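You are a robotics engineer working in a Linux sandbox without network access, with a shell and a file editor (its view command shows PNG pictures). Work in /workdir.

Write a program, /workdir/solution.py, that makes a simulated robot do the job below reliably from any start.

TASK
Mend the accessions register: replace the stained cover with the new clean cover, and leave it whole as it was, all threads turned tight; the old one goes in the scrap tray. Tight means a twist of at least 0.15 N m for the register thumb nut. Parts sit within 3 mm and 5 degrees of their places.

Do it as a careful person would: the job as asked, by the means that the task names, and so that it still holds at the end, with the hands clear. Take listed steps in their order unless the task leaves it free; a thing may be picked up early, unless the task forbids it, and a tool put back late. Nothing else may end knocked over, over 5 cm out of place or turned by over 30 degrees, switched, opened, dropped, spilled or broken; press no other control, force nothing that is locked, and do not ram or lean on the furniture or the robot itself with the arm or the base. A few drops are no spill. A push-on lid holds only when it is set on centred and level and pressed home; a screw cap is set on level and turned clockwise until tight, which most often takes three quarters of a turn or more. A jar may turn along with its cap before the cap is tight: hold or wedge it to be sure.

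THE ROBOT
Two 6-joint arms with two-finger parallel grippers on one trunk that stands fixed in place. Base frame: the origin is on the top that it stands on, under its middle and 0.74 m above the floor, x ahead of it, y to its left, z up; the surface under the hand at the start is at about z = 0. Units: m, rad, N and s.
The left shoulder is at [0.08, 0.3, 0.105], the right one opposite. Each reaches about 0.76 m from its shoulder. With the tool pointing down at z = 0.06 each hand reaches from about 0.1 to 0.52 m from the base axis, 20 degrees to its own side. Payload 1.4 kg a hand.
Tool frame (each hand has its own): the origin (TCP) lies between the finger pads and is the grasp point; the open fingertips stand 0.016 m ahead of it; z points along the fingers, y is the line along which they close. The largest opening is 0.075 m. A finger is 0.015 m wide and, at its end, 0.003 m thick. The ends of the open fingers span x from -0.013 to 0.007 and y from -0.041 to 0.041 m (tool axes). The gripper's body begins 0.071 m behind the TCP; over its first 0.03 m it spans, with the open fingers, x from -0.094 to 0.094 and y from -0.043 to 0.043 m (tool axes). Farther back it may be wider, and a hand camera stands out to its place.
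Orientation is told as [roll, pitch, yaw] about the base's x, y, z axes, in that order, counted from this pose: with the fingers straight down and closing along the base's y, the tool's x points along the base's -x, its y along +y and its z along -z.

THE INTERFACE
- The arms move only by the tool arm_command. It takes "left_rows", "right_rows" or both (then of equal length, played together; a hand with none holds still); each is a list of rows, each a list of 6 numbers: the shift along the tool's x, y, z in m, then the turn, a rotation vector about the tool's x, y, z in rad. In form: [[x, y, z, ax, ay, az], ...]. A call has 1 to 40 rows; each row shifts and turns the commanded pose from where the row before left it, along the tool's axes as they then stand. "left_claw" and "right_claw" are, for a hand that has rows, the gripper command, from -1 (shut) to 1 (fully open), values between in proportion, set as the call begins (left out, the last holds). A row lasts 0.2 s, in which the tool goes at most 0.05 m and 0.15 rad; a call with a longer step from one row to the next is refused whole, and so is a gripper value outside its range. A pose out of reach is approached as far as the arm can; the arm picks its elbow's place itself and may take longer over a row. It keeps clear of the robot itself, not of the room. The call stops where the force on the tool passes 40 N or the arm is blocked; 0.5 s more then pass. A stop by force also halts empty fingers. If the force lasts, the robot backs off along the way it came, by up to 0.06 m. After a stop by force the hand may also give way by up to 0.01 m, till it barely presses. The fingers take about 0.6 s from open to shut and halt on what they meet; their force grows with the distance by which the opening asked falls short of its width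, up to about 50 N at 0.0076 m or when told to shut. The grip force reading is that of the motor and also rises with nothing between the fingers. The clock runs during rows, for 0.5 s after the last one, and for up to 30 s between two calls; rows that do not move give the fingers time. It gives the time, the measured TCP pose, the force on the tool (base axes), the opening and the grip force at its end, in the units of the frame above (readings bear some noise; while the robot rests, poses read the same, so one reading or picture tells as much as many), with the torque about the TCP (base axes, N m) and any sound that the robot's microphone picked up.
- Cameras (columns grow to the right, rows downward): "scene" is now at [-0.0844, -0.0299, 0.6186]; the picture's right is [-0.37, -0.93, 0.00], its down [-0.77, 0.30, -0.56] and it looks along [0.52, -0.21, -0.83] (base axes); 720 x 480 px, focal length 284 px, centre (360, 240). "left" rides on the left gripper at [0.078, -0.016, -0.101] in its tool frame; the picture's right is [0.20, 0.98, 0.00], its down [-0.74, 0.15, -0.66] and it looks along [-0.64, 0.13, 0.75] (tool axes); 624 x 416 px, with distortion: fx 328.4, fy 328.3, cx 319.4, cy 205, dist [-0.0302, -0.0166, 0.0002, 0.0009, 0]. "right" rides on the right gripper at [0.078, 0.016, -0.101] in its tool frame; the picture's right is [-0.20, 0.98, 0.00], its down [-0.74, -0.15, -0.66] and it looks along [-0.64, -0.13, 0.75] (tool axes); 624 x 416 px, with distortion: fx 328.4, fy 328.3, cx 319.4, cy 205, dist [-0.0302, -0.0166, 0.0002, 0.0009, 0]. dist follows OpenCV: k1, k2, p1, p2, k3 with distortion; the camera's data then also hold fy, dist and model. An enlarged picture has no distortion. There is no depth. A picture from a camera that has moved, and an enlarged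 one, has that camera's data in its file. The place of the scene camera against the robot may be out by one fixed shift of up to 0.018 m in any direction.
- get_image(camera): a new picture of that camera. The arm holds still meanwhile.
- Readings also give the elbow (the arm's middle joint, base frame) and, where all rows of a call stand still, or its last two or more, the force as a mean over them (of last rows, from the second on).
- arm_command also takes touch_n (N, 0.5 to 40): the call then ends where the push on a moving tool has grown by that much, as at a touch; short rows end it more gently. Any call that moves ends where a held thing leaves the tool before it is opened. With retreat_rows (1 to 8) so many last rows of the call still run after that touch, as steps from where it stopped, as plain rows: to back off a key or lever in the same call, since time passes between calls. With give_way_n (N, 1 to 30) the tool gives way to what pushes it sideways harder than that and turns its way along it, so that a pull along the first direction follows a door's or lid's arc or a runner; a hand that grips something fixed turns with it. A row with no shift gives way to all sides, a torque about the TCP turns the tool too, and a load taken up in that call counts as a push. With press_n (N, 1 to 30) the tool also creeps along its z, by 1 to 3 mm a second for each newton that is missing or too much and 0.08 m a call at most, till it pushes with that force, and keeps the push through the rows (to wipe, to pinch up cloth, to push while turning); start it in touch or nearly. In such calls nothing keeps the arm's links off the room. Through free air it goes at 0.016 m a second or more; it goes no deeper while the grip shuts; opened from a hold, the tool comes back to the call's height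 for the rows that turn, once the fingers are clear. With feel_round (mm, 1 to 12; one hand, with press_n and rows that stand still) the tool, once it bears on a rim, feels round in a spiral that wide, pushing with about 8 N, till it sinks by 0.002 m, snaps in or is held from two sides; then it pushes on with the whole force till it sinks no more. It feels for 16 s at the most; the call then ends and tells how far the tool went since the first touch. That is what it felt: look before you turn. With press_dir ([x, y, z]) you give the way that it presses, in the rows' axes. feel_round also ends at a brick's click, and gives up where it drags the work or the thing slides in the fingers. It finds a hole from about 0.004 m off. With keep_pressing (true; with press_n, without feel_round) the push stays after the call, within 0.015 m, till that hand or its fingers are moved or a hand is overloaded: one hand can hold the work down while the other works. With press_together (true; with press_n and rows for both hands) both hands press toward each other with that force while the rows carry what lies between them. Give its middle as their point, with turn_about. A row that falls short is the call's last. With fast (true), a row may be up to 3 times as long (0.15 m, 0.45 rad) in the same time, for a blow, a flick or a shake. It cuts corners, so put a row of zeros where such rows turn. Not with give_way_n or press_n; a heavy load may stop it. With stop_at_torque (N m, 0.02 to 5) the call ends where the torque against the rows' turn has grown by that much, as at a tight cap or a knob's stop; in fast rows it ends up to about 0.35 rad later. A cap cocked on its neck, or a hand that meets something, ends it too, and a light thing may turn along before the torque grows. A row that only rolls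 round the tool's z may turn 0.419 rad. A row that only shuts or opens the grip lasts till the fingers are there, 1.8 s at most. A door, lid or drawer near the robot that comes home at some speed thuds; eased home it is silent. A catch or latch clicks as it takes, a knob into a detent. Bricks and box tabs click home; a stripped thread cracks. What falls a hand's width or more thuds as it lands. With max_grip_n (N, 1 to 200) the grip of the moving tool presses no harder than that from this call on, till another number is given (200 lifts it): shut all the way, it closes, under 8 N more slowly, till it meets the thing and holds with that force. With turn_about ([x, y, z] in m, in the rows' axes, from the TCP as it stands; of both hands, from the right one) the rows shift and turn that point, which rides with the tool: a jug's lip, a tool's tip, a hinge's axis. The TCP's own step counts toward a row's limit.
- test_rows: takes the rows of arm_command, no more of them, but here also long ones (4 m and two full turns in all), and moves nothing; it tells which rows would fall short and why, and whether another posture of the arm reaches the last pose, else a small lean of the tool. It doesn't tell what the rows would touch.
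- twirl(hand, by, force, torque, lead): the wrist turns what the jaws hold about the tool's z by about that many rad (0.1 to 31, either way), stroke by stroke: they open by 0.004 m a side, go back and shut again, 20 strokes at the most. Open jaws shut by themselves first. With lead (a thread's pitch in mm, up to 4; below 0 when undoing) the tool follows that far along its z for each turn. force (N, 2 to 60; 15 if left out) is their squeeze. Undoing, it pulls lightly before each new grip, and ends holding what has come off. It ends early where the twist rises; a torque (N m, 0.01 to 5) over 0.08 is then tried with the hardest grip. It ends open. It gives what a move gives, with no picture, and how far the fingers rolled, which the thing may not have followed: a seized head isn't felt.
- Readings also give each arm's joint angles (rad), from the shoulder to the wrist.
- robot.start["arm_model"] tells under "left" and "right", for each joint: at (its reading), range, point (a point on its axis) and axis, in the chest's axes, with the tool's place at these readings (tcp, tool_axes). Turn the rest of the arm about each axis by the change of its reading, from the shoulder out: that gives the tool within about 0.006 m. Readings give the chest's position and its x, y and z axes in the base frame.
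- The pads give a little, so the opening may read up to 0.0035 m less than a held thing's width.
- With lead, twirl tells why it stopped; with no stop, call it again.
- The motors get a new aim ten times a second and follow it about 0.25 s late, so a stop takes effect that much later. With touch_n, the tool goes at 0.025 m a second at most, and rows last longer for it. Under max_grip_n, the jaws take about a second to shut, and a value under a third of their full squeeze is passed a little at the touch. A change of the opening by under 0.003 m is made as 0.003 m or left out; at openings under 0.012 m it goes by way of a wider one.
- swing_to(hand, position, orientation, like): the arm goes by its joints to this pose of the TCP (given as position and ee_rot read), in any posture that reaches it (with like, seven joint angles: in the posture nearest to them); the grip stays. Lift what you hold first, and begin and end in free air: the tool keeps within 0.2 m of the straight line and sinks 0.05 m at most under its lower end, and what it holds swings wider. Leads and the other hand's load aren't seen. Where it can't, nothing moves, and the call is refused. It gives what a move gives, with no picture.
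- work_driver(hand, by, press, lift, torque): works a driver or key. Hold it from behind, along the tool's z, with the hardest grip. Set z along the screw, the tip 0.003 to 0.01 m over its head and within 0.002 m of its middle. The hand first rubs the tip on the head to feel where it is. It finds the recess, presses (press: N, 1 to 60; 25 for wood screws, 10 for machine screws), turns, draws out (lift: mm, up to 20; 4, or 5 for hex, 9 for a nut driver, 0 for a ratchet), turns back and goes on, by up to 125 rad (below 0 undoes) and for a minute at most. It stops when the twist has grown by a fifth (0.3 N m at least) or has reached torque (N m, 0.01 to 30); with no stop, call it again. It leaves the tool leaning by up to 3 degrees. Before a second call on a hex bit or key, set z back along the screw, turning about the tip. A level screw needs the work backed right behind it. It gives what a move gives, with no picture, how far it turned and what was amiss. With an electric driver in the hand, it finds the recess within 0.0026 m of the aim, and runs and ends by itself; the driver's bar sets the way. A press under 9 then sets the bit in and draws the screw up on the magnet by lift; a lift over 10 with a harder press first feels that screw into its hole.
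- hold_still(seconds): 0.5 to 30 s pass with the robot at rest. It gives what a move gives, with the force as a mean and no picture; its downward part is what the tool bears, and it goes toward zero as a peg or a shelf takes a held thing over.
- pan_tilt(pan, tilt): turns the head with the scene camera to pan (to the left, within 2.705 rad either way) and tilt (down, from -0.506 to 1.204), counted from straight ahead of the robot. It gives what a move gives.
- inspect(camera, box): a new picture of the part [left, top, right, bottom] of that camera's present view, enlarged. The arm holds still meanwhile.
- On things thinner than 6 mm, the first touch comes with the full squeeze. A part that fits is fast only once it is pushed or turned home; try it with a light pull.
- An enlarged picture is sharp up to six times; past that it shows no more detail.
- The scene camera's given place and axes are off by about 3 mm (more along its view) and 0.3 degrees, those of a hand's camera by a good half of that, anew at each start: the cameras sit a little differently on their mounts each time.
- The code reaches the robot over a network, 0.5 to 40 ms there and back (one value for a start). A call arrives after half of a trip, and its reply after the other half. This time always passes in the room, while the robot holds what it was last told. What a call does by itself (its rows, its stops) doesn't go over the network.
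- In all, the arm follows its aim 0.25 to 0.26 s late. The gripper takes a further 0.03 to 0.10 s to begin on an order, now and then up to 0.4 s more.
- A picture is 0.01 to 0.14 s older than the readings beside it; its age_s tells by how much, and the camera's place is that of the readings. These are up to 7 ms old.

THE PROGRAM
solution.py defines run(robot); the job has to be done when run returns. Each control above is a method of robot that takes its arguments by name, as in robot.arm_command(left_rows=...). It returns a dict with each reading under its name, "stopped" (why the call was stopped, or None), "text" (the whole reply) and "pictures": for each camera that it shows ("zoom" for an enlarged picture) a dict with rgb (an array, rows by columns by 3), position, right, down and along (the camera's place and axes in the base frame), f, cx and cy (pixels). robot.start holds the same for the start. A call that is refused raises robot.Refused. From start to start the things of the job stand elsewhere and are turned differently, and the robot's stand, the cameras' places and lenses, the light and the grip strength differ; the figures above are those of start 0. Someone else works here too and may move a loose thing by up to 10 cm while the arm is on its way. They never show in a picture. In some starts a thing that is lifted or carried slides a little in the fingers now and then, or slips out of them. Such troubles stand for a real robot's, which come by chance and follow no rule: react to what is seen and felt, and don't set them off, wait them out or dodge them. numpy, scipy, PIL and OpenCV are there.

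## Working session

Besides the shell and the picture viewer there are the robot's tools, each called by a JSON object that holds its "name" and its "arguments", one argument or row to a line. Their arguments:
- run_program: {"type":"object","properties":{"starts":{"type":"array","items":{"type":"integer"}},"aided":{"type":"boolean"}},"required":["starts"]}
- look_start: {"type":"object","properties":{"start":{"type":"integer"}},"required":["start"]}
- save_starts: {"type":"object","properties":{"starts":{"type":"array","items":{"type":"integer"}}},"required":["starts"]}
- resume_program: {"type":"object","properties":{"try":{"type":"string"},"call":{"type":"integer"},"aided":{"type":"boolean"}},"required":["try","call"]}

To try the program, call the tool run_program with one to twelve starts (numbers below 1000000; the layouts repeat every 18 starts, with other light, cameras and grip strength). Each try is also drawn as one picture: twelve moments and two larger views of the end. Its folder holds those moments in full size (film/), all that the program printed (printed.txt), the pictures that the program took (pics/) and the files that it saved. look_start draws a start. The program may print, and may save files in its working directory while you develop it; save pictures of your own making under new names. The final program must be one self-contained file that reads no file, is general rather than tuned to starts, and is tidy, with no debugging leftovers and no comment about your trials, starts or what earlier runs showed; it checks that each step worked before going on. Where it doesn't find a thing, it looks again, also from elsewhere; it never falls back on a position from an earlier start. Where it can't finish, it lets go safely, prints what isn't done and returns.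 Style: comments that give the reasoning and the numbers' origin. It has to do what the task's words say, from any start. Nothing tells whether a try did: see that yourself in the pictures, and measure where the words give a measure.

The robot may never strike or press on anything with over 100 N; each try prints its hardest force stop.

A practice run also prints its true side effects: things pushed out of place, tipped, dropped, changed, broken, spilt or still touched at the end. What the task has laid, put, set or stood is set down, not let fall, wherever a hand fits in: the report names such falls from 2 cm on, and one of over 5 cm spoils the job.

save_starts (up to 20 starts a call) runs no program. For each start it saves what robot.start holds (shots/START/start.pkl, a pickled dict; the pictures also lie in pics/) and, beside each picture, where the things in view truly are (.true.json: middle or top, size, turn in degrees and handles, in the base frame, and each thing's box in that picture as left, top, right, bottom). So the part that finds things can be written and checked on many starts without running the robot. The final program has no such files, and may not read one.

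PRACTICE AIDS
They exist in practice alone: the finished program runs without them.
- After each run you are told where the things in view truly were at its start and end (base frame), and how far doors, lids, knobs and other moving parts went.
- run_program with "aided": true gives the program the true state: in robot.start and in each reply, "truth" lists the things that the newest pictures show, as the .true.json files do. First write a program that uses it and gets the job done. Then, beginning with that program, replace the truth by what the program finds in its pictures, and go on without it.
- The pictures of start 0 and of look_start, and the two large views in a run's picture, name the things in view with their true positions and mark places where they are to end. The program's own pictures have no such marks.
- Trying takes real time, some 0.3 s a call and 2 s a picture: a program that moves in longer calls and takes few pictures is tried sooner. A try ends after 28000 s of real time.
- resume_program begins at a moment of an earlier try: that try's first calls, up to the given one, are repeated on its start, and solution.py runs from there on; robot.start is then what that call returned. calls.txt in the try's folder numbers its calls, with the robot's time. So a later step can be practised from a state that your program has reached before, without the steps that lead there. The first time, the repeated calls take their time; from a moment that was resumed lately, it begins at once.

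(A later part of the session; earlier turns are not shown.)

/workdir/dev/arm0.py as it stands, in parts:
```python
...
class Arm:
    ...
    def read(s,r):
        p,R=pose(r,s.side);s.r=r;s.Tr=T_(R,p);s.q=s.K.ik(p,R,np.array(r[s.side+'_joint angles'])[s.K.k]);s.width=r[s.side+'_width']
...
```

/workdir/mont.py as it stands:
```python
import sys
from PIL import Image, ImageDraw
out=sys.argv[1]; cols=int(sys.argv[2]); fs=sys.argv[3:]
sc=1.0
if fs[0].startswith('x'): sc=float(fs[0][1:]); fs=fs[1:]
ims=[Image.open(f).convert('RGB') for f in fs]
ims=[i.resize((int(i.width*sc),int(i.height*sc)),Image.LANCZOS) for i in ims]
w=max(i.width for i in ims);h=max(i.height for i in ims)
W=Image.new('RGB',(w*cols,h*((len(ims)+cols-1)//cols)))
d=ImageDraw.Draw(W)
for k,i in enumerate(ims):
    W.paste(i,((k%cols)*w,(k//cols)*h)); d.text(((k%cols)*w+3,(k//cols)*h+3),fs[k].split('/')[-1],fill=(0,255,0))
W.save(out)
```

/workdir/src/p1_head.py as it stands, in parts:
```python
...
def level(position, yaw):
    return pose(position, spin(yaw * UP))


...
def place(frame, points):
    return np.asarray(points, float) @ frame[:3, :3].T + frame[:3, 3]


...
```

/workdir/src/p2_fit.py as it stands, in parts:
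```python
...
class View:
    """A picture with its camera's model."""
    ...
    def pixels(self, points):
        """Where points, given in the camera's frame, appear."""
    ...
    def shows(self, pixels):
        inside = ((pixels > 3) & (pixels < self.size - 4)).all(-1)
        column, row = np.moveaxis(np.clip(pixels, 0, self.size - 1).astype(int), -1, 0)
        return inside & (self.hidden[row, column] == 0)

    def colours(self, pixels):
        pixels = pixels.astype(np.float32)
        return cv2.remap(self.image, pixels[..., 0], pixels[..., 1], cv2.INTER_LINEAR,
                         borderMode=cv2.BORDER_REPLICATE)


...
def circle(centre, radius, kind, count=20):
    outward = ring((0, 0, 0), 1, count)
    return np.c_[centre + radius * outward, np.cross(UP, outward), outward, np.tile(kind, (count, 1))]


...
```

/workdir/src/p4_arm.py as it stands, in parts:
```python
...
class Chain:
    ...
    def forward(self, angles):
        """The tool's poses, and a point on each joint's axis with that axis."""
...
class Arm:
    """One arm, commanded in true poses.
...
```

View /workdir/tmp/m.png

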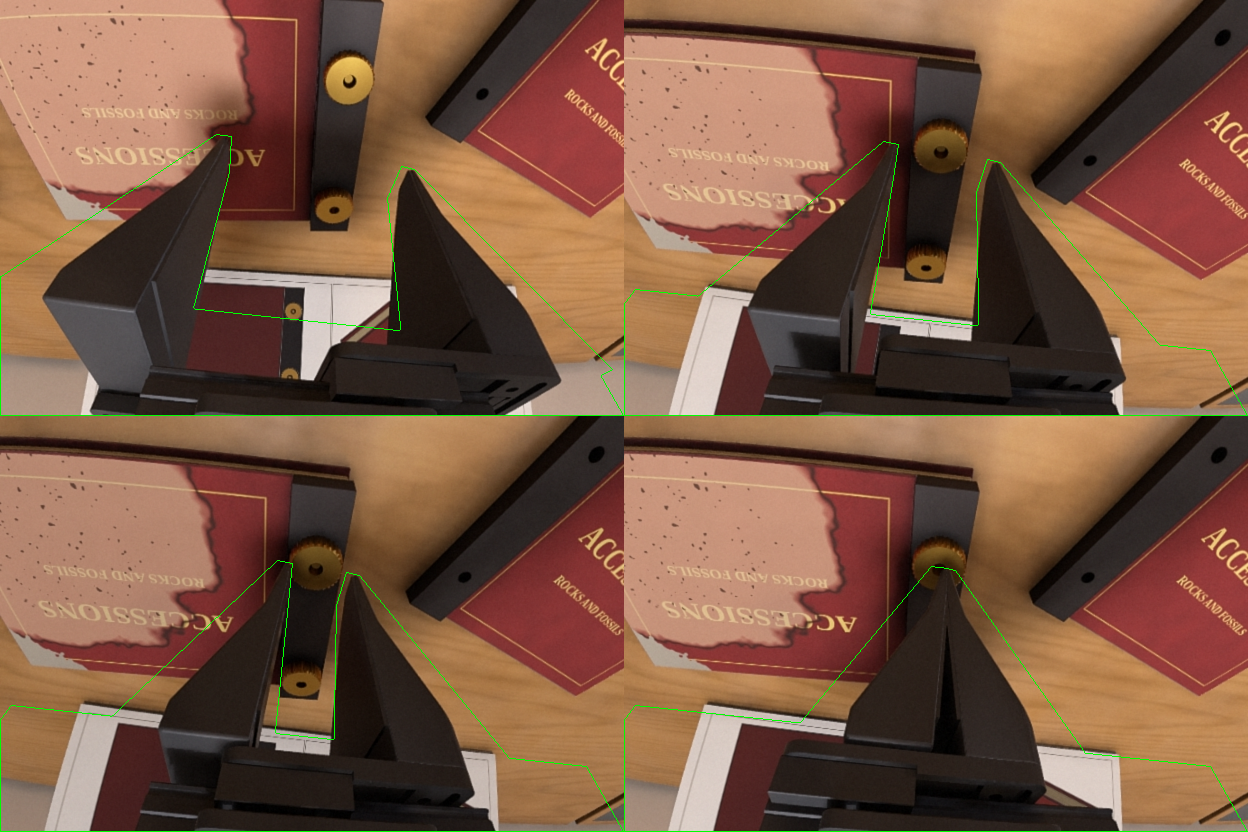

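```bash
cd /workdir && python3 mont.py tmp/m.png 3 x0.8 $(for s in 0 1 6 8 9 13 17 22 23 29 30 33; do ls runs/012_start$s/pics/*scene.png | tail -1; done)
```

```text
(no output)
```

View /workdir/tmp/m.png

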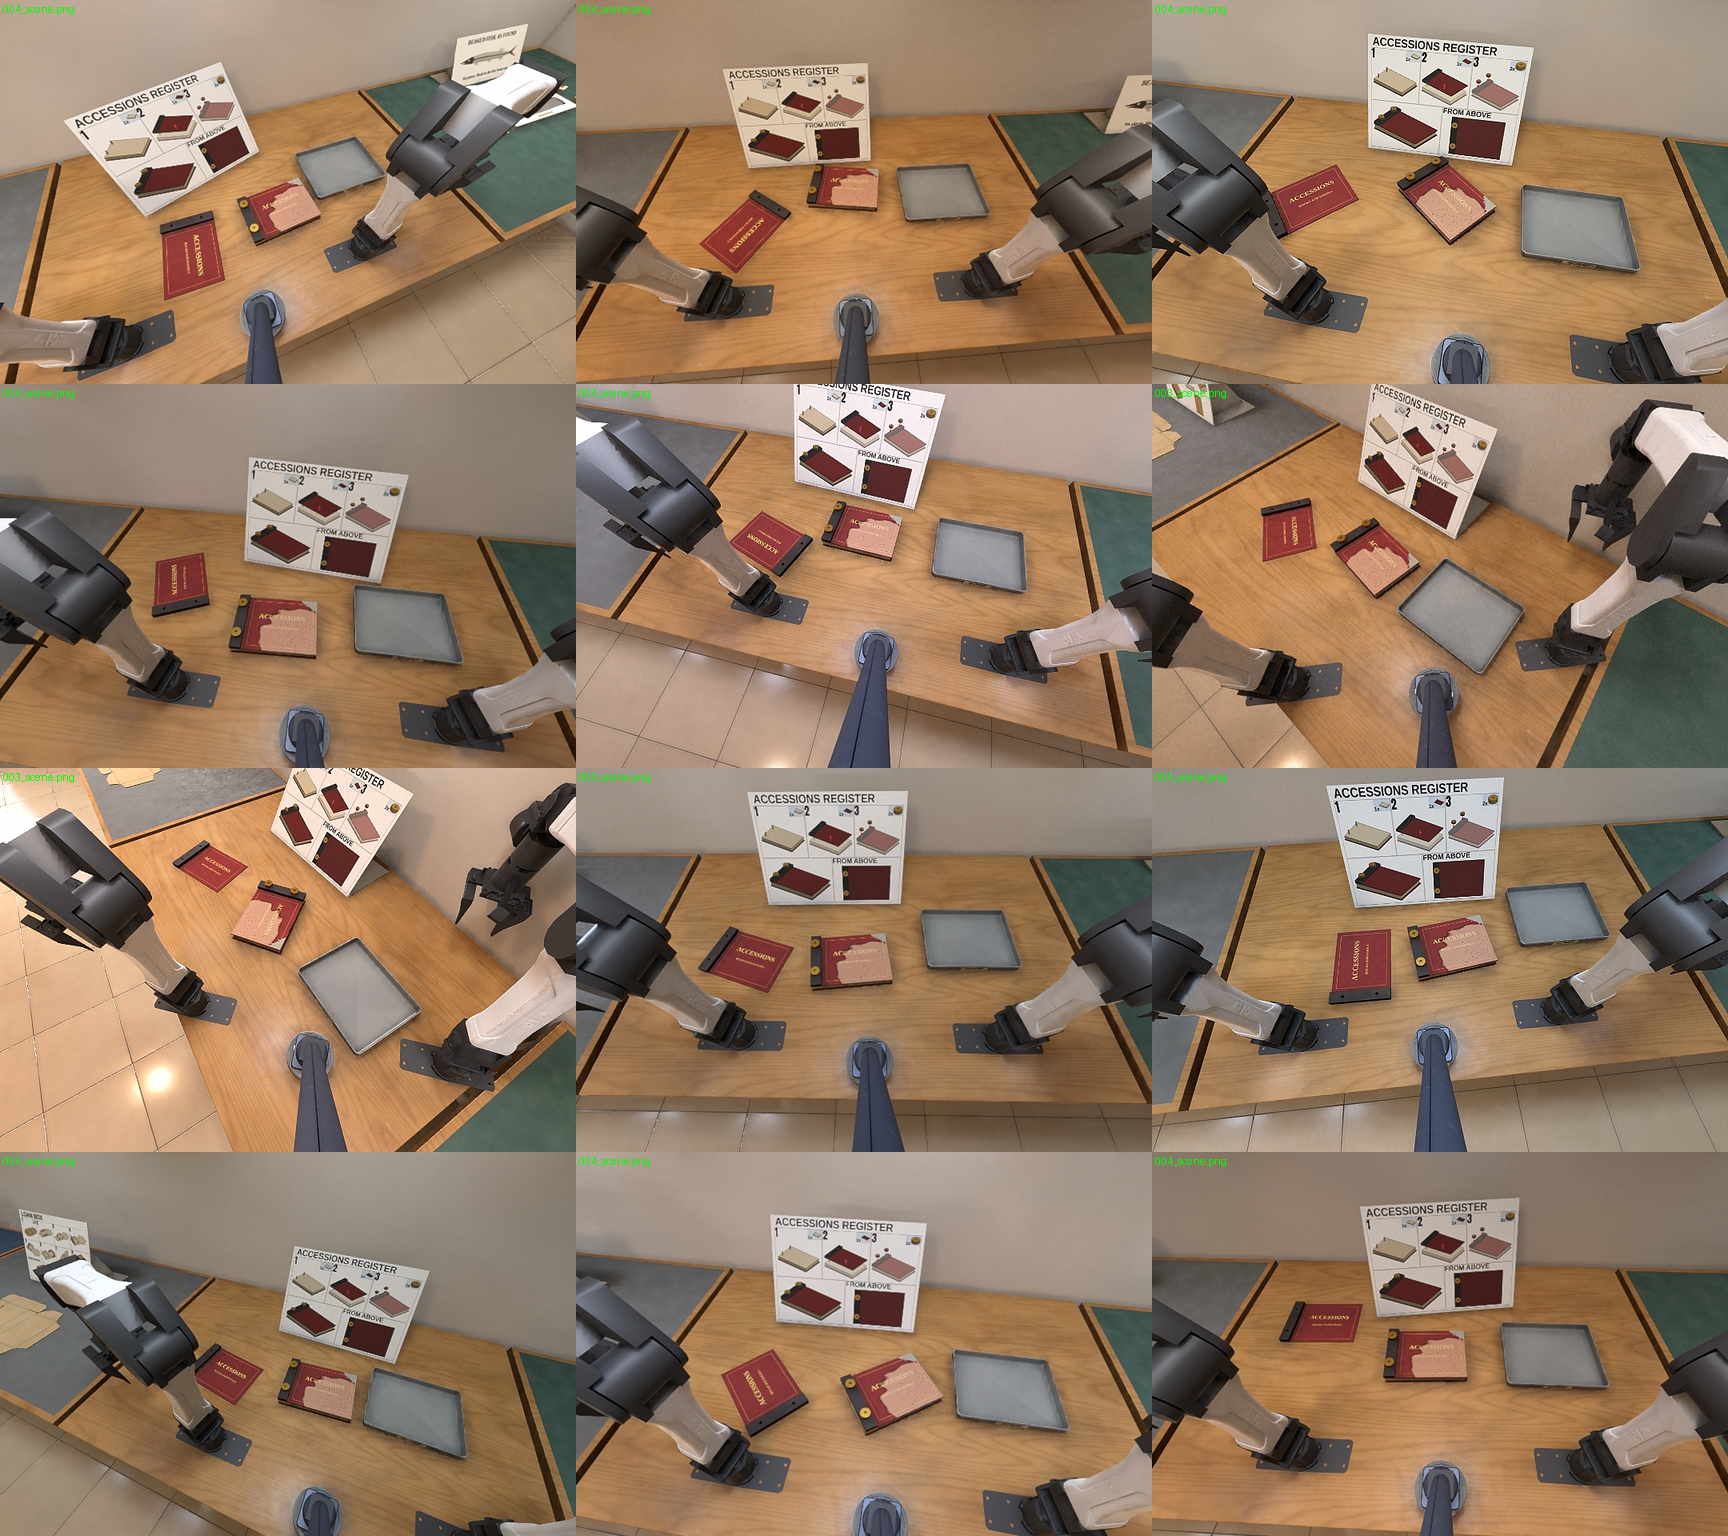

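```bash
cd /workdir && cut -c1-220 runs/012_start13/printed.txt; cut -c1-200 runs/012_start13/calls.txt | head -8; python3 - <<'E'
import pickle,numpy as np
np.set_printoptions(precision=3,suppress=True,linewidth=200)
for s in (0,2,13,17):
    S=pickle.load(open(f'shots/{s}/start.pkl','rb'))
    for side in ('left','right'):
        m=S['arm_model'][side];print(s,side,np.array(S[side+'_position']),np.array(S[side+'_joint angles']),np.array(m['range']).ravel(),np.array(m['point'])[0])
    print(S['head pan, tilt'],S['chest position'],S['chest axes'])
print(S.keys())
E
```

```text
  swing left 2.8 miss [-0.684 -9.336  0.393  6.981  9.009  4.317] d [-1.313 -0.539  0.452  0.075  0.014 -0.02 ] None
  swing right 4.3 miss [907.146  97.716 -11.207 -70.5     2.952   3.145] d [-1.313 -0.183  0.033  0.133  0.014 -0.003] stopped in row 5 (right hand): the arm was blocked; the commanded pose is now the measured one
  swing left 7.6 miss [-39.255  41.916 -12.461 -19.84  -11.513 -52.344] d [ 1.662  0.009 -0.    -0.007 -0.009 -0.004] None
  swing left 10.7 miss [-13.692 -12.295 -17.961  -4.248  29.316   3.207] d [ 0.152  0.483 -0.45  -0.043  0.012 -1.635] None
look left reg True 231 0.74 twist [-1.239 -2.69   0.354] [-0.51  -1.537 -0.454] off [ 0.052 -0.279 -0.173 -0.933  0.631  0.392] seat [-0.064 -0.073  0.003] shift [-6.127 -0.931 -0.013] thing [ 1.064  0.162 -0.28 ] 1.1
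  swing left 16.4 miss [-9.774 -0.009 -0.278 -1.468 -2.14  -8.187] d [-0.219  0.039  0.108 -0.089 -0.04   3.358] None
look left reg True 192 0.86 twist [ 2.046 -0.136 -0.696] [ 0.147  0.564 -0.286] off [ 0.156 -0.209 -0.268 -1.036  0.791  0.702] seat [-0.895 -0.681 -0.033] shift [-6.042 -0.364  0.01 ] thing [-0.033 -0.111  0.57 ] 0.0
  swing left 19.6 miss [  4.638  -3.703 -11.54   10.836   0.949   8.191] d [ 0.12   0.234 -0.364  0.136 -0.002 -1.682] None
look left reg True 203 0.9 twist [-0.682 -1.374 -1.586] [ 0.141 -0.128  0.225] off [ 0.111 -0.278 -0.169 -1.114  0.772  0.476] seat [-1.203 -0.646 -0.019] shift [-5.408 -0.596 -0.063] thing [-0.21   0.056 -0.294] 0.1
  swing left 23.0 miss [ 2.074 -6.886  8.911 -8.154  0.066  2.099] d [ 0.11  -0.235  0.383 -0.142 -0.    -1.696] None
look left reg True 228 0.79 twist [ 0.854  1.296 -0.316] [-0.041 -0.004  0.252] off [ 0.116 -0.346  0.001 -1.185  0.781  0.631] seat [-1.241 -0.714  0.015] shift [-5.219 -0.418 -0.112] thing [-0.006 -0.077  0.067] 0.0
  swing left 26.2 miss [-3.624 -8.949 -2.874  5.502 -1.102 -8.437] d [-0.39  -0.466  0.371  0.097 -0.     1.69 ] None
  swing left 29.6 miss [ -2.343  37.518 -80.396  38.961  11.778   8.715] d [-0.193  1.097 -1.393  0.045  0.024 -1.473] None
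look left clean True 218 1.0 twist [ 0.953 -3.443 -1.712] [ 0.219  0.247 -0.068] off [ 0.35  -0.569  0.224 -1.128  0.768  1.157] seat [-1.254 -0.327  0.164] shift [-4.181 -0.1   -0.322] thing [0.11  0.936 0.524] 0.3
  swing left 32.8 miss [ -0.435 -12.046   6.419 -22.103  -0.929  -6.44 ] d [-1.184 -1.189  1.458 -0.007 -0.033  1.464] None
  swing right 35.7 miss [ 20.904 -12.617  29.524 -19.412 -14.096 -35.119] d [ 1.374 -0.098  0.011  0.071 -0.003 -0.003] None
  swing right 38.5 miss [ 19.921   9.091  -2.646  -8.615   8.234 -16.679] d [-0.021  0.957 -1.192  0.017  0.014  0.035] None
look right reg True 263 0.88 twist [5.586 6.305 4.767] [-0.446  3.162 -0.986] off [-0.168  0.155  0.139  0.442  1.303  1.423] seat [0.063 0.054 0.047] shift [-4.617 -1.021 -0.107] thing [0.802 0.177 1.258] 0.7
  swing right 41.3 miss [ 29.168  30.937 -35.972  23.523  -7.796  -1.972] d [ 0.054  0.024  0.07   0.016 -0.023 -0.937] None
look right reg True 132 0.56 twist [ 3.115 -0.768 -0.206] [ 0.03   0.219 -0.04 ] off [-0.226  0.126  0.095  0.466  1.304  0.94 ] seat [ 1.375 -1.108 -0.071] shift [-4.767  0.416 -0.35 ] thing [-0.035 -0.296  0.531] 0.0
1 2.8 s arm_command
2 4.3 s arm_command
3 4.3 s get_image
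4 4.4 s inspect
5 4.4 s inspect
6 7.6 s arm_command
7 10.7 s arm_command
8 10.8 s get_image
0 left [0.307 0.293 0.118] [0.014 0.075 0.    1.777 1.295 1.553 0.017] [-2.583  3.019 -1.536  2.059  0.     0.     0.035  3.054 -1.536  1.536  0.035  3.107 -2.059  2.059] [ 0.06   0.3   -0.041]
0 right [ 0.398 -0.294  0.121] [ 0.01   0.452  0.     1.29   1.419  1.555 -0.005] [-2.583  3.019 -1.536  2.059  0.     0.     0.035  3.054 -1.536  1.536  0.035  3.107 -2.059  2.059] [ 0.06  -0.3   -0.041]
[-0.375, 0.976] [-0.0001, -0.0001, 0.105] [[1.0, 0.0, 0.0], [0.0, 1.0, 0.0], [0.0, 0.0, 1.0]]
2 left [0.398 0.292 0.113] [0.014 0.438 0.    1.339 1.374 1.555 0.016] [-2.583  3.019 -1.536  2.059  0.     0.     0.035  3.054 -1.536  1.536  0.035  3.107 -2.059  2.059] [ 0.06   0.3   -0.041]
2 right [ 0.398 -0.293  0.122] [0.01  0.45  0.    1.288 1.422 1.557 0.016] [-2.583  3.019 -1.536  2.059  0.     0.     0.035  3.054 -1.536  1.536  0.035  3.107 -2.059  2.059] [ 0.06  -0.3   -0.041]
[0.035, 0.991] [-0.0001, -0.0, 0.1047] [[1.0, 0.0, 0.0], [0.0, 1.0, 0.0], [0.0, 0.0, 1.0]]
13 left [0.397 0.292 0.115] [0.012 0.44  0.    1.33  1.384 1.557 0.019] [-2.583  3.019 -1.536  2.059  0.     0.     0.035  3.054 -1.536  1.536  0.035  3.107 -2.059  2.059] [ 0.06   0.3   -0.041]
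13 right [ 0.306 -0.294  0.123] [0.012 0.082 0.    1.751 1.325 1.557 0.002] [-2.583  3.019 -1.536  2.059  0.     0.     0.035  3.054 -1.536  1.536  0.035  3.107 -2.059  2.059] [ 0.06  -0.3   -0.041]
[-0.12, 1.023] [-0.0, 0.0, 0.1051] [[1.0, 0.0, 0.0], [0.0, 1.0, 0.0], [0.0, 0.0, 1.0]]
17 left [0.398 0.292 0.112] [0.012 0.438 0.    1.342 1.37  1.555 0.017] [-2.583  3.019 -1.536  2.059  0.     0.     0.035  3.054 -1.536  1.536  0.035  3.107 -2.059  2.059] [ 0.06   0.3   -0.041]
17 right [ 0.388 -0.22   0.121] [0.208 0.447 0.    1.295 1.421 1.559 0.201] [-2.583  3.019 -1.536  2.059  0.     0.     0.035  3.054 -1.536  1.536  0.035  3.107 -2.059  2.059] [ 0.06  -0.3   -0.041]
[0.234, 1.058] [0.0, 0.0001, 0.1049] [[1.0, 0.0, 0.0], [0.0, 1.0, 0.0], [0.0, 0.0, 1.0]]
dict_keys(['stopped', 'text', 'time', 'left_position', 'left_ee_rot', 'left_wrist_force', 'left_moment', 'left_width', 'left_gripper_force', 'left_joint angles', 'left_elbow', 'right_position', 'right_ee_rot', 'right_wrist_force', 'right_moment', 'right_width', 'right_gripper_force', 'right_joint angles', 'right_elbow', 'chest position', 'chest axes', 'head pan, tilt', 'pictures', 'arm_model'])
```

```bash
cd /workdir && grep -l blocked runs/012*/printed.txt; grep -h blocked runs/012*/printed.txt | cut -c1-220; cat > dev/lib.py <<'E'
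import glob,pickle,time,json,os,sys
exec(''.join(open(f).read() for f in sorted(glob.glob('/workdir/src/p*.py'))))
np.set_printoptions(precision=3,suppress=True,linewidth=200)
def loadlog(run): return pickle.load(open(f'/workdir/runs/{run}/log.pkl','rb'))
def shot(s): return pickle.load(open(f'/workdir/shots/{s}/start.pkl','rb'))
def shot_truth(s): return json.load(open(glob.glob(f'/workdir/shots/{s}/pics/*scene*.true.json')[0]))['things']
def tpose(things,name): return [level([*t['centre'][:2],t['foot_top_z'][0]],np.radians(t['yaw'])) for t in things if t['name']==name and 'centre' in t]
def montage(ims,cols,name,rgb=True):
    h=max(i.shape[0] for i in ims);w=max(i.shape[1] for i in ims);W=np.zeros((h*((len(ims)+cols-1)//cols),w*cols,3),'u1')
    for k,i in enumerate(ims):
        if i.ndim==2: i=np.dstack([i]*3)
        W[k//cols*h:k//cols*h+i.shape[0],k%cols*w:k%cols*w+i.shape[1]]=np.clip(i,0,255)
    cv2.imwrite(name,W[...,::-1] if rgb else W)
E
cat > dev/t2.py <<'E'
exec(open('/workdir/dev/lib.py').read())
ims=[]
for s in (13,17,0,2,6,15):
    v=View(shot(s)['pictures']['scene'])
    X,Y=np.meshgrid(np.arange(1.0,-.4,-.003),np.arange(.9,-.8,-.003),indexing='ij')
    u=v.pixels(place(inv(v.pose),np.dstack([X,Y,0*X])));im=v.colours(u)*v.shows(u)[...,None];im=im.astype('u1')
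    px=lambda x,y:(int((.9-y)/.003),int((1-x)/.003))
    for y in (.3,-.3):
        cv2.circle(im,px(.06,y),3,(0,255,0),-1)
        for r in (.2,.3): cv2.circle(im,px(.06,y),int(r/.003),(0,255,0),1)
    for t in shot_truth(s):
        if 'centre' in t:
            P=place(level(t['centre'],np.radians(t['yaw'])),np.array([[1,1,0],[1,-1,0],[-1,-1,0],[-1,1,0]])*t['size']/2)
            cv2.polylines(im,[np.array([px(*p[:2]) for p in P])],True,(0,255,255),1)
    print(s,[t['name'] for t in shot_truth(s)])
    ims.append(im)
montage(ims,3,'tmp/m.png')
E
python3 dev/t2.py
```

```text
runs/012_start13/printed.txt
runs/012_start17/printed.txt
  swing right 4.3 miss [907.146  97.716 -11.207 -70.5     2.952   3.145] d [-1.313 -0.183  0.033  0.133  0.014 -0.003] stopped in row 5 (right hand): the arm was blocked; the commanded pose is now the measured one
  swing right 4.2 miss [1227.736  405.515 -354.197   -0.548    6.906  161.544] d [-1.506 -0.546  0.484  0.04   0.012 -0.199] stopped in row 5 (right hand): the arm was blocked; the commanded pose is now the measured one
13 ['accessions register', 'clean cover', 'register thumb nut', 'register thumb nut', 'stained cover', 'scrap tray', 'scrap tray', 'register leaflet']
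17 ['accessions register', 'clean cover', 'register thumb nut', 'register thumb nut', 'stained cover', 'scrap tray', 'scrap tray', 'register leaflet']
0 ['accessions register', 'clean cover', 'register thumb nut', 'register thumb nut', 'stained cover', 'scrap tray', 'scrap tray', 'register leaflet']
2 ['accessions register', 'clean cover', 'register thumb nut', 'register thumb nut', 'stained cover', 'scrap tray', 'scrap tray', 'register leaflet']
6 ['accessions register', 'clean cover', 'register thumb nut', 'register thumb nut', 'stained cover', 'scrap tray', 'scrap tray', 'register leaflet']
15 ['accessions register', 'clean cover', 'register thumb nut', 'register thumb nut', 'stained cover', 'scrap tray', 'scrap tray', 'register leaflet']
```

View /workdir/tmp/m.png

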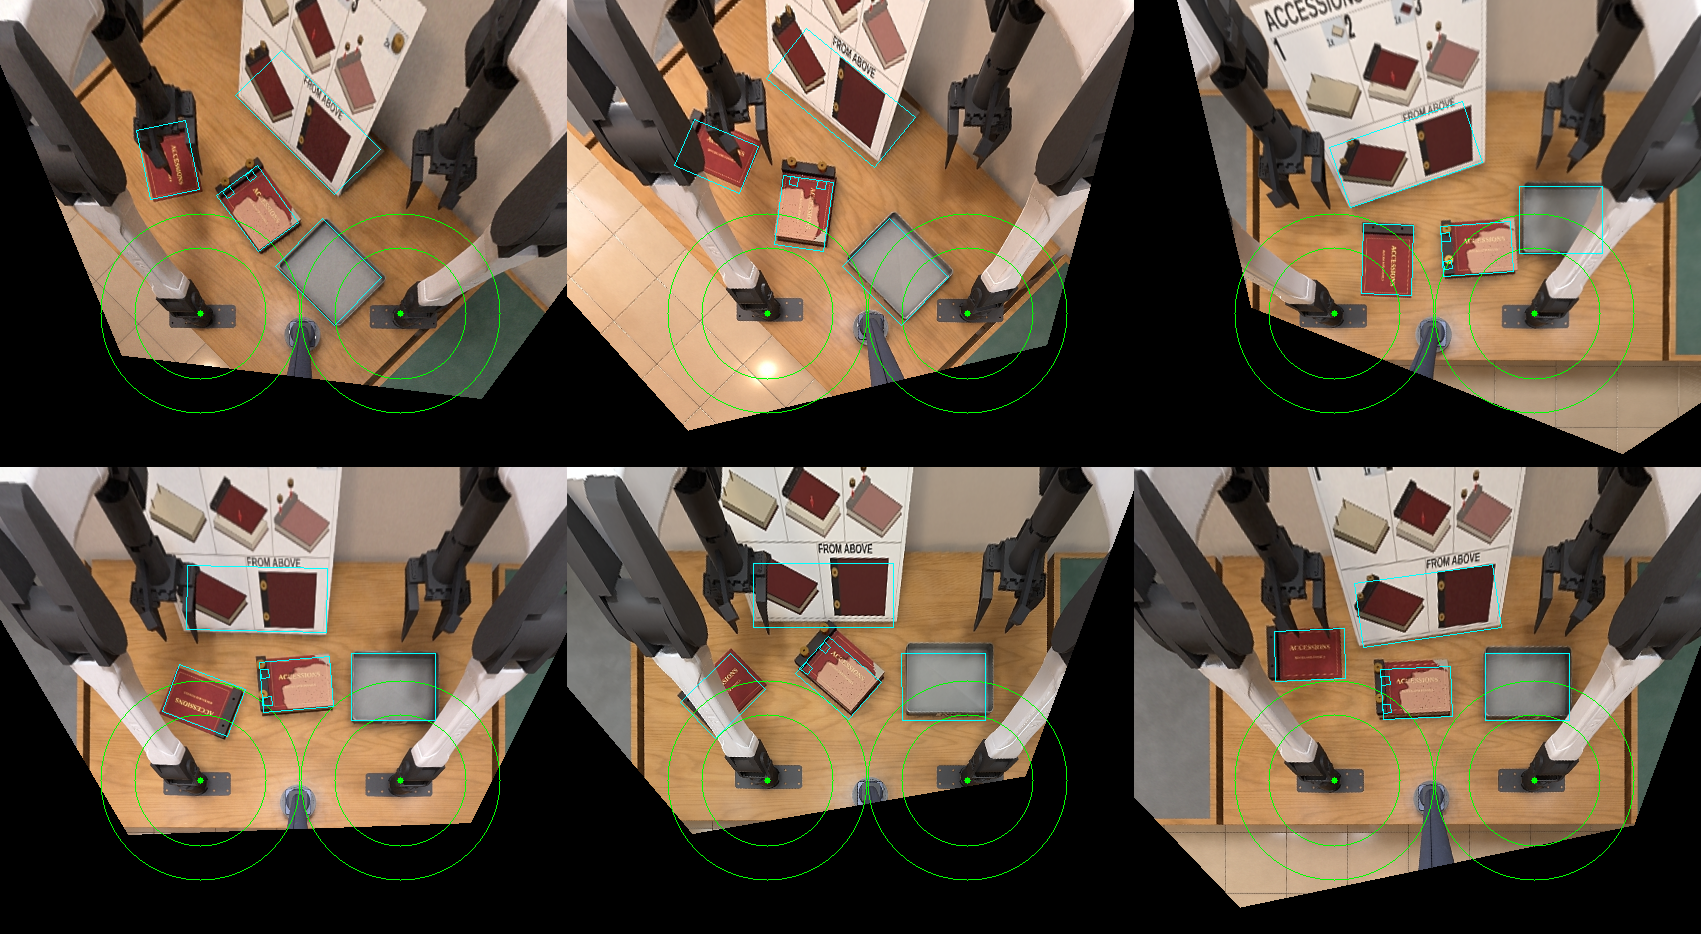

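```bash
cd /workdir && ls runs/010_start2/pics runs/011_start2/pics runs/009_start2/pics | grep png | tr '\n' ' '; cat > dev/t3.py <<'E'
exec(open('/workdir/dev/lib.py').read())
class R: pass
rb=R();rb.start=shot(2);a=Arm(rb,'left');T,P,A=a.chain.forward(a.angles);print(a.angles);print(P[0]);print(A[0]);print(T[0]);print(place(inv(T[0]),P[0]))
print(rb.start['left_elbow'])
for s in range(18):
    p=shot(s)['pictures']['scene'];print(s,np.array(p['position']),round(p['f']),shot(s)['head pan, tilt'],np.array(shot(s)['left_position']),np.array(shot(s)['right_position']))
E
python3 dev/t3.py; python3 mont.py tmp/m.png 3 x0.8 $(ls runs/010_start2/pics/*zoom.png | head -5) $(ls runs/011_start2/pics/*zoom.png | head -3) runs/012_start9/pics/005_zoom.png
```

```text
259_zoom.png 261_left.png 264_left.png 266_left.png 268_left.png 269_zoom.png 271_zoom.png 273_left.png 278_left.png 280_left.png 281_zoom.png 284_left.png 285_zoom.png 287_zoom.png 289_left.png 294_left.png 296_left.png 297_zoom.png 300_left.png 301_zoom.png 303_zoom.png 305_left.png 310_left.png 312_left.png 313_zoom.png 315_left.png 316_zoom.png 318_left.png 319_zoom.png 321_left.png 322_zoom.png 324_left.png 325_zoom.png 328_left.png 329_zoom.png 331_left.png 332_zoom.png 334_left.png 335_zoom.png 337_zoom.png 339_zoom.png 340_left.png 343_zoom.png 346_zoom.png 350_zoom.png 353_zoom.png 356_zoom.png 359_zoom.png 363_zoom.png 366_zoom.png 369_zoom.png 372_zoom.png 376_zoom.png 379_zoom.png 382_zoom.png 385_zoom.png 388_zoom.png 392_zoom.png 395_zoom.png 398_zoom.png 402_zoom.png 406_zoom.png 408_zoom.png 410_zoom.png 412_zoom.png 414_zoom.png 416_zoom.png 418_zoom.png 420_zoom.png 422_zoom.png 424_zoom.png 426_zoom.png 428_zoom.png 430_zoom.png 432_zoom.png 434_zoom.png 436_zoom.png 438_zoom.png 440_zoom.png 442_zoom.png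 444_zoom.png 446_zoom.png 449_zoom.png 451_zoom.png 453_zoom.png 455_zoom.png 457_zoom.png 459_zoom.png 461_zoom.png 462_zoom.png 465_zoom.png 467_zoom.png 469_zoom.png 471_zoom.png 473_zoom.png 475_zoom.png 477_zoom.png 479_zoom.png 481_zoom.png 483_zoom.png 485_zoom.png 487_zoom.png 489_zoom.png 491_zoom.png 493_zoom.png 495_zoom.png 497_zoom.png 499_zoom.png 501_zoom.png 503_zoom.png 505_zoom.png 507_zoom.png 510_zoom.png 512_zoom.png 514_zoom.png 516_zoom.png 518_zoom.png 520_zoom.png 522_zoom.png 524_zoom.png 526_zoom.png 528_zoom.png 532_left.png 534_left.png 539_zoom.png 541_zoom.png 543_zoom.png 545_zoom.png 547_zoom.png 549_zoom.png 552_zoom.png 554_zoom.png 556_zoom.png 558_zoom.png 560_zoom.png 562_zoom.png 564_zoom.png 566_zoom.png 568_zoom.png 570_zoom.png 572_zoom.png 574_zoom.png 576_zoom.png 578_zoom.png 580_zoom.png 582_zoom.png 584_zoom.png 586_zoom.png 588_zoom.png [0.014 0.438 1.338 1.375 1.555 0.017]
[[0.06  0.3   0.064]
 [0.08  0.3   0.105]
 [0.192 0.298 0.344]
 [0.444 0.295 0.353]
 [0.483 0.294 0.278]
 [0.443 0.294 0.243]]
[[ 0.     0.    -1.   ]
 [ 0.014  1.     0.   ]
 [ 0.014  1.     0.   ]
 [ 0.014  1.     0.   ]
 [ 1.    -0.014 -0.009]
 [ 0.009  0.016  1.   ]]
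[[-1.    -0.003 -0.009  0.398]
 [-0.003  1.    -0.016  0.292]
 [ 0.009 -0.016 -1.     0.113]
 [ 0.     0.     0.     1.   ]]
[[ 0.337  0.01   0.052]
 [ 0.318  0.009  0.011]
 [ 0.208  0.003 -0.229]
 [-0.044 -0.001 -0.24 ]
 [-0.083 -0.001 -0.166]
 [-0.044  0.    -0.131]]
[0.1921, 0.2979, 0.3439]
0 [-0.084 -0.03   0.619] 284 [-0.375, 0.976] [0.307 0.293 0.118] [ 0.398 -0.294  0.121]
1 [-0.078 -0.006  0.62 ] 291 [-0.07, 0.962] [0.398 0.293 0.114] [ 0.398 -0.293  0.122]
2 [-0.08   0.003  0.617] 356 [0.035, 0.991] [0.398 0.292 0.113] [ 0.398 -0.293  0.122]
3 [-0.082 -0.002  0.615] 325 [-0.026, 1.016] [0.397 0.293 0.112] [ 0.398 -0.294  0.12 ]
4 [-0.088  0.003  0.609] 287 [0.037, 1.096] [0.398 0.293 0.112] [ 0.399 -0.294  0.121]
5 [-0.097 -0.017  0.605] 282 [-0.269, 1.162] [0.398 0.294 0.118] [ 0.398 -0.295  0.124]
6 [-0.075  0.015  0.625] 373 [0.171, 0.906] [0.398 0.293 0.114] [ 0.398 -0.293  0.122]
7 [-0.088 -0.009  0.61 ] 356 [-0.119, 1.087] [0.398 0.293 0.113] [ 0.398 -0.293  0.121]
8 [-0.074  0.012  0.625] 328 [0.136, 0.897] [0.398 0.292 0.112] [ 0.397 -0.294  0.121]
9 [-0.092  0.016  0.608] 302 [0.236, 1.115] [0.398 0.293 0.102] [ 0.398 -0.293  0.122]
10 [-0.094  0.005  0.605] 277 [0.084, 1.159] [0.398 0.292 0.112] [ 0.397 -0.294  0.121]
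11 [-0.085  0.016  0.614] 272 [0.211, 1.037] [0.397 0.293 0.109] [ 0.399 -0.293  0.121]
12 [-0.087  0.001  0.61 ] 303 [0.012, 1.08] [0.398 0.292 0.115] [ 0.398 -0.294  0.123]
13 [-0.083 -0.009  0.615] 328 [-0.12, 1.023] [0.397 0.292 0.115] [ 0.306 -0.294  0.123]
14 [-0.076  0.001  0.621] 323 [0.014, 0.942] [0.397 0.293 0.113] [ 0.398 -0.293  0.121]
15 [-0.086  0.015  0.612] 281 [0.206, 1.054] [0.398 0.293 0.113] [ 0.398 -0.294  0.121]
16 [-0.078  0.006  0.62 ] 312 [0.07, 0.962] [0.397 0.293 0.113] [ 0.398 -0.292  0.121]
17 [-0.087  0.017  0.612] 319 [0.234, 1.058] [0.398 0.292 0.112] [ 0.388 -0.22   0.121]
```

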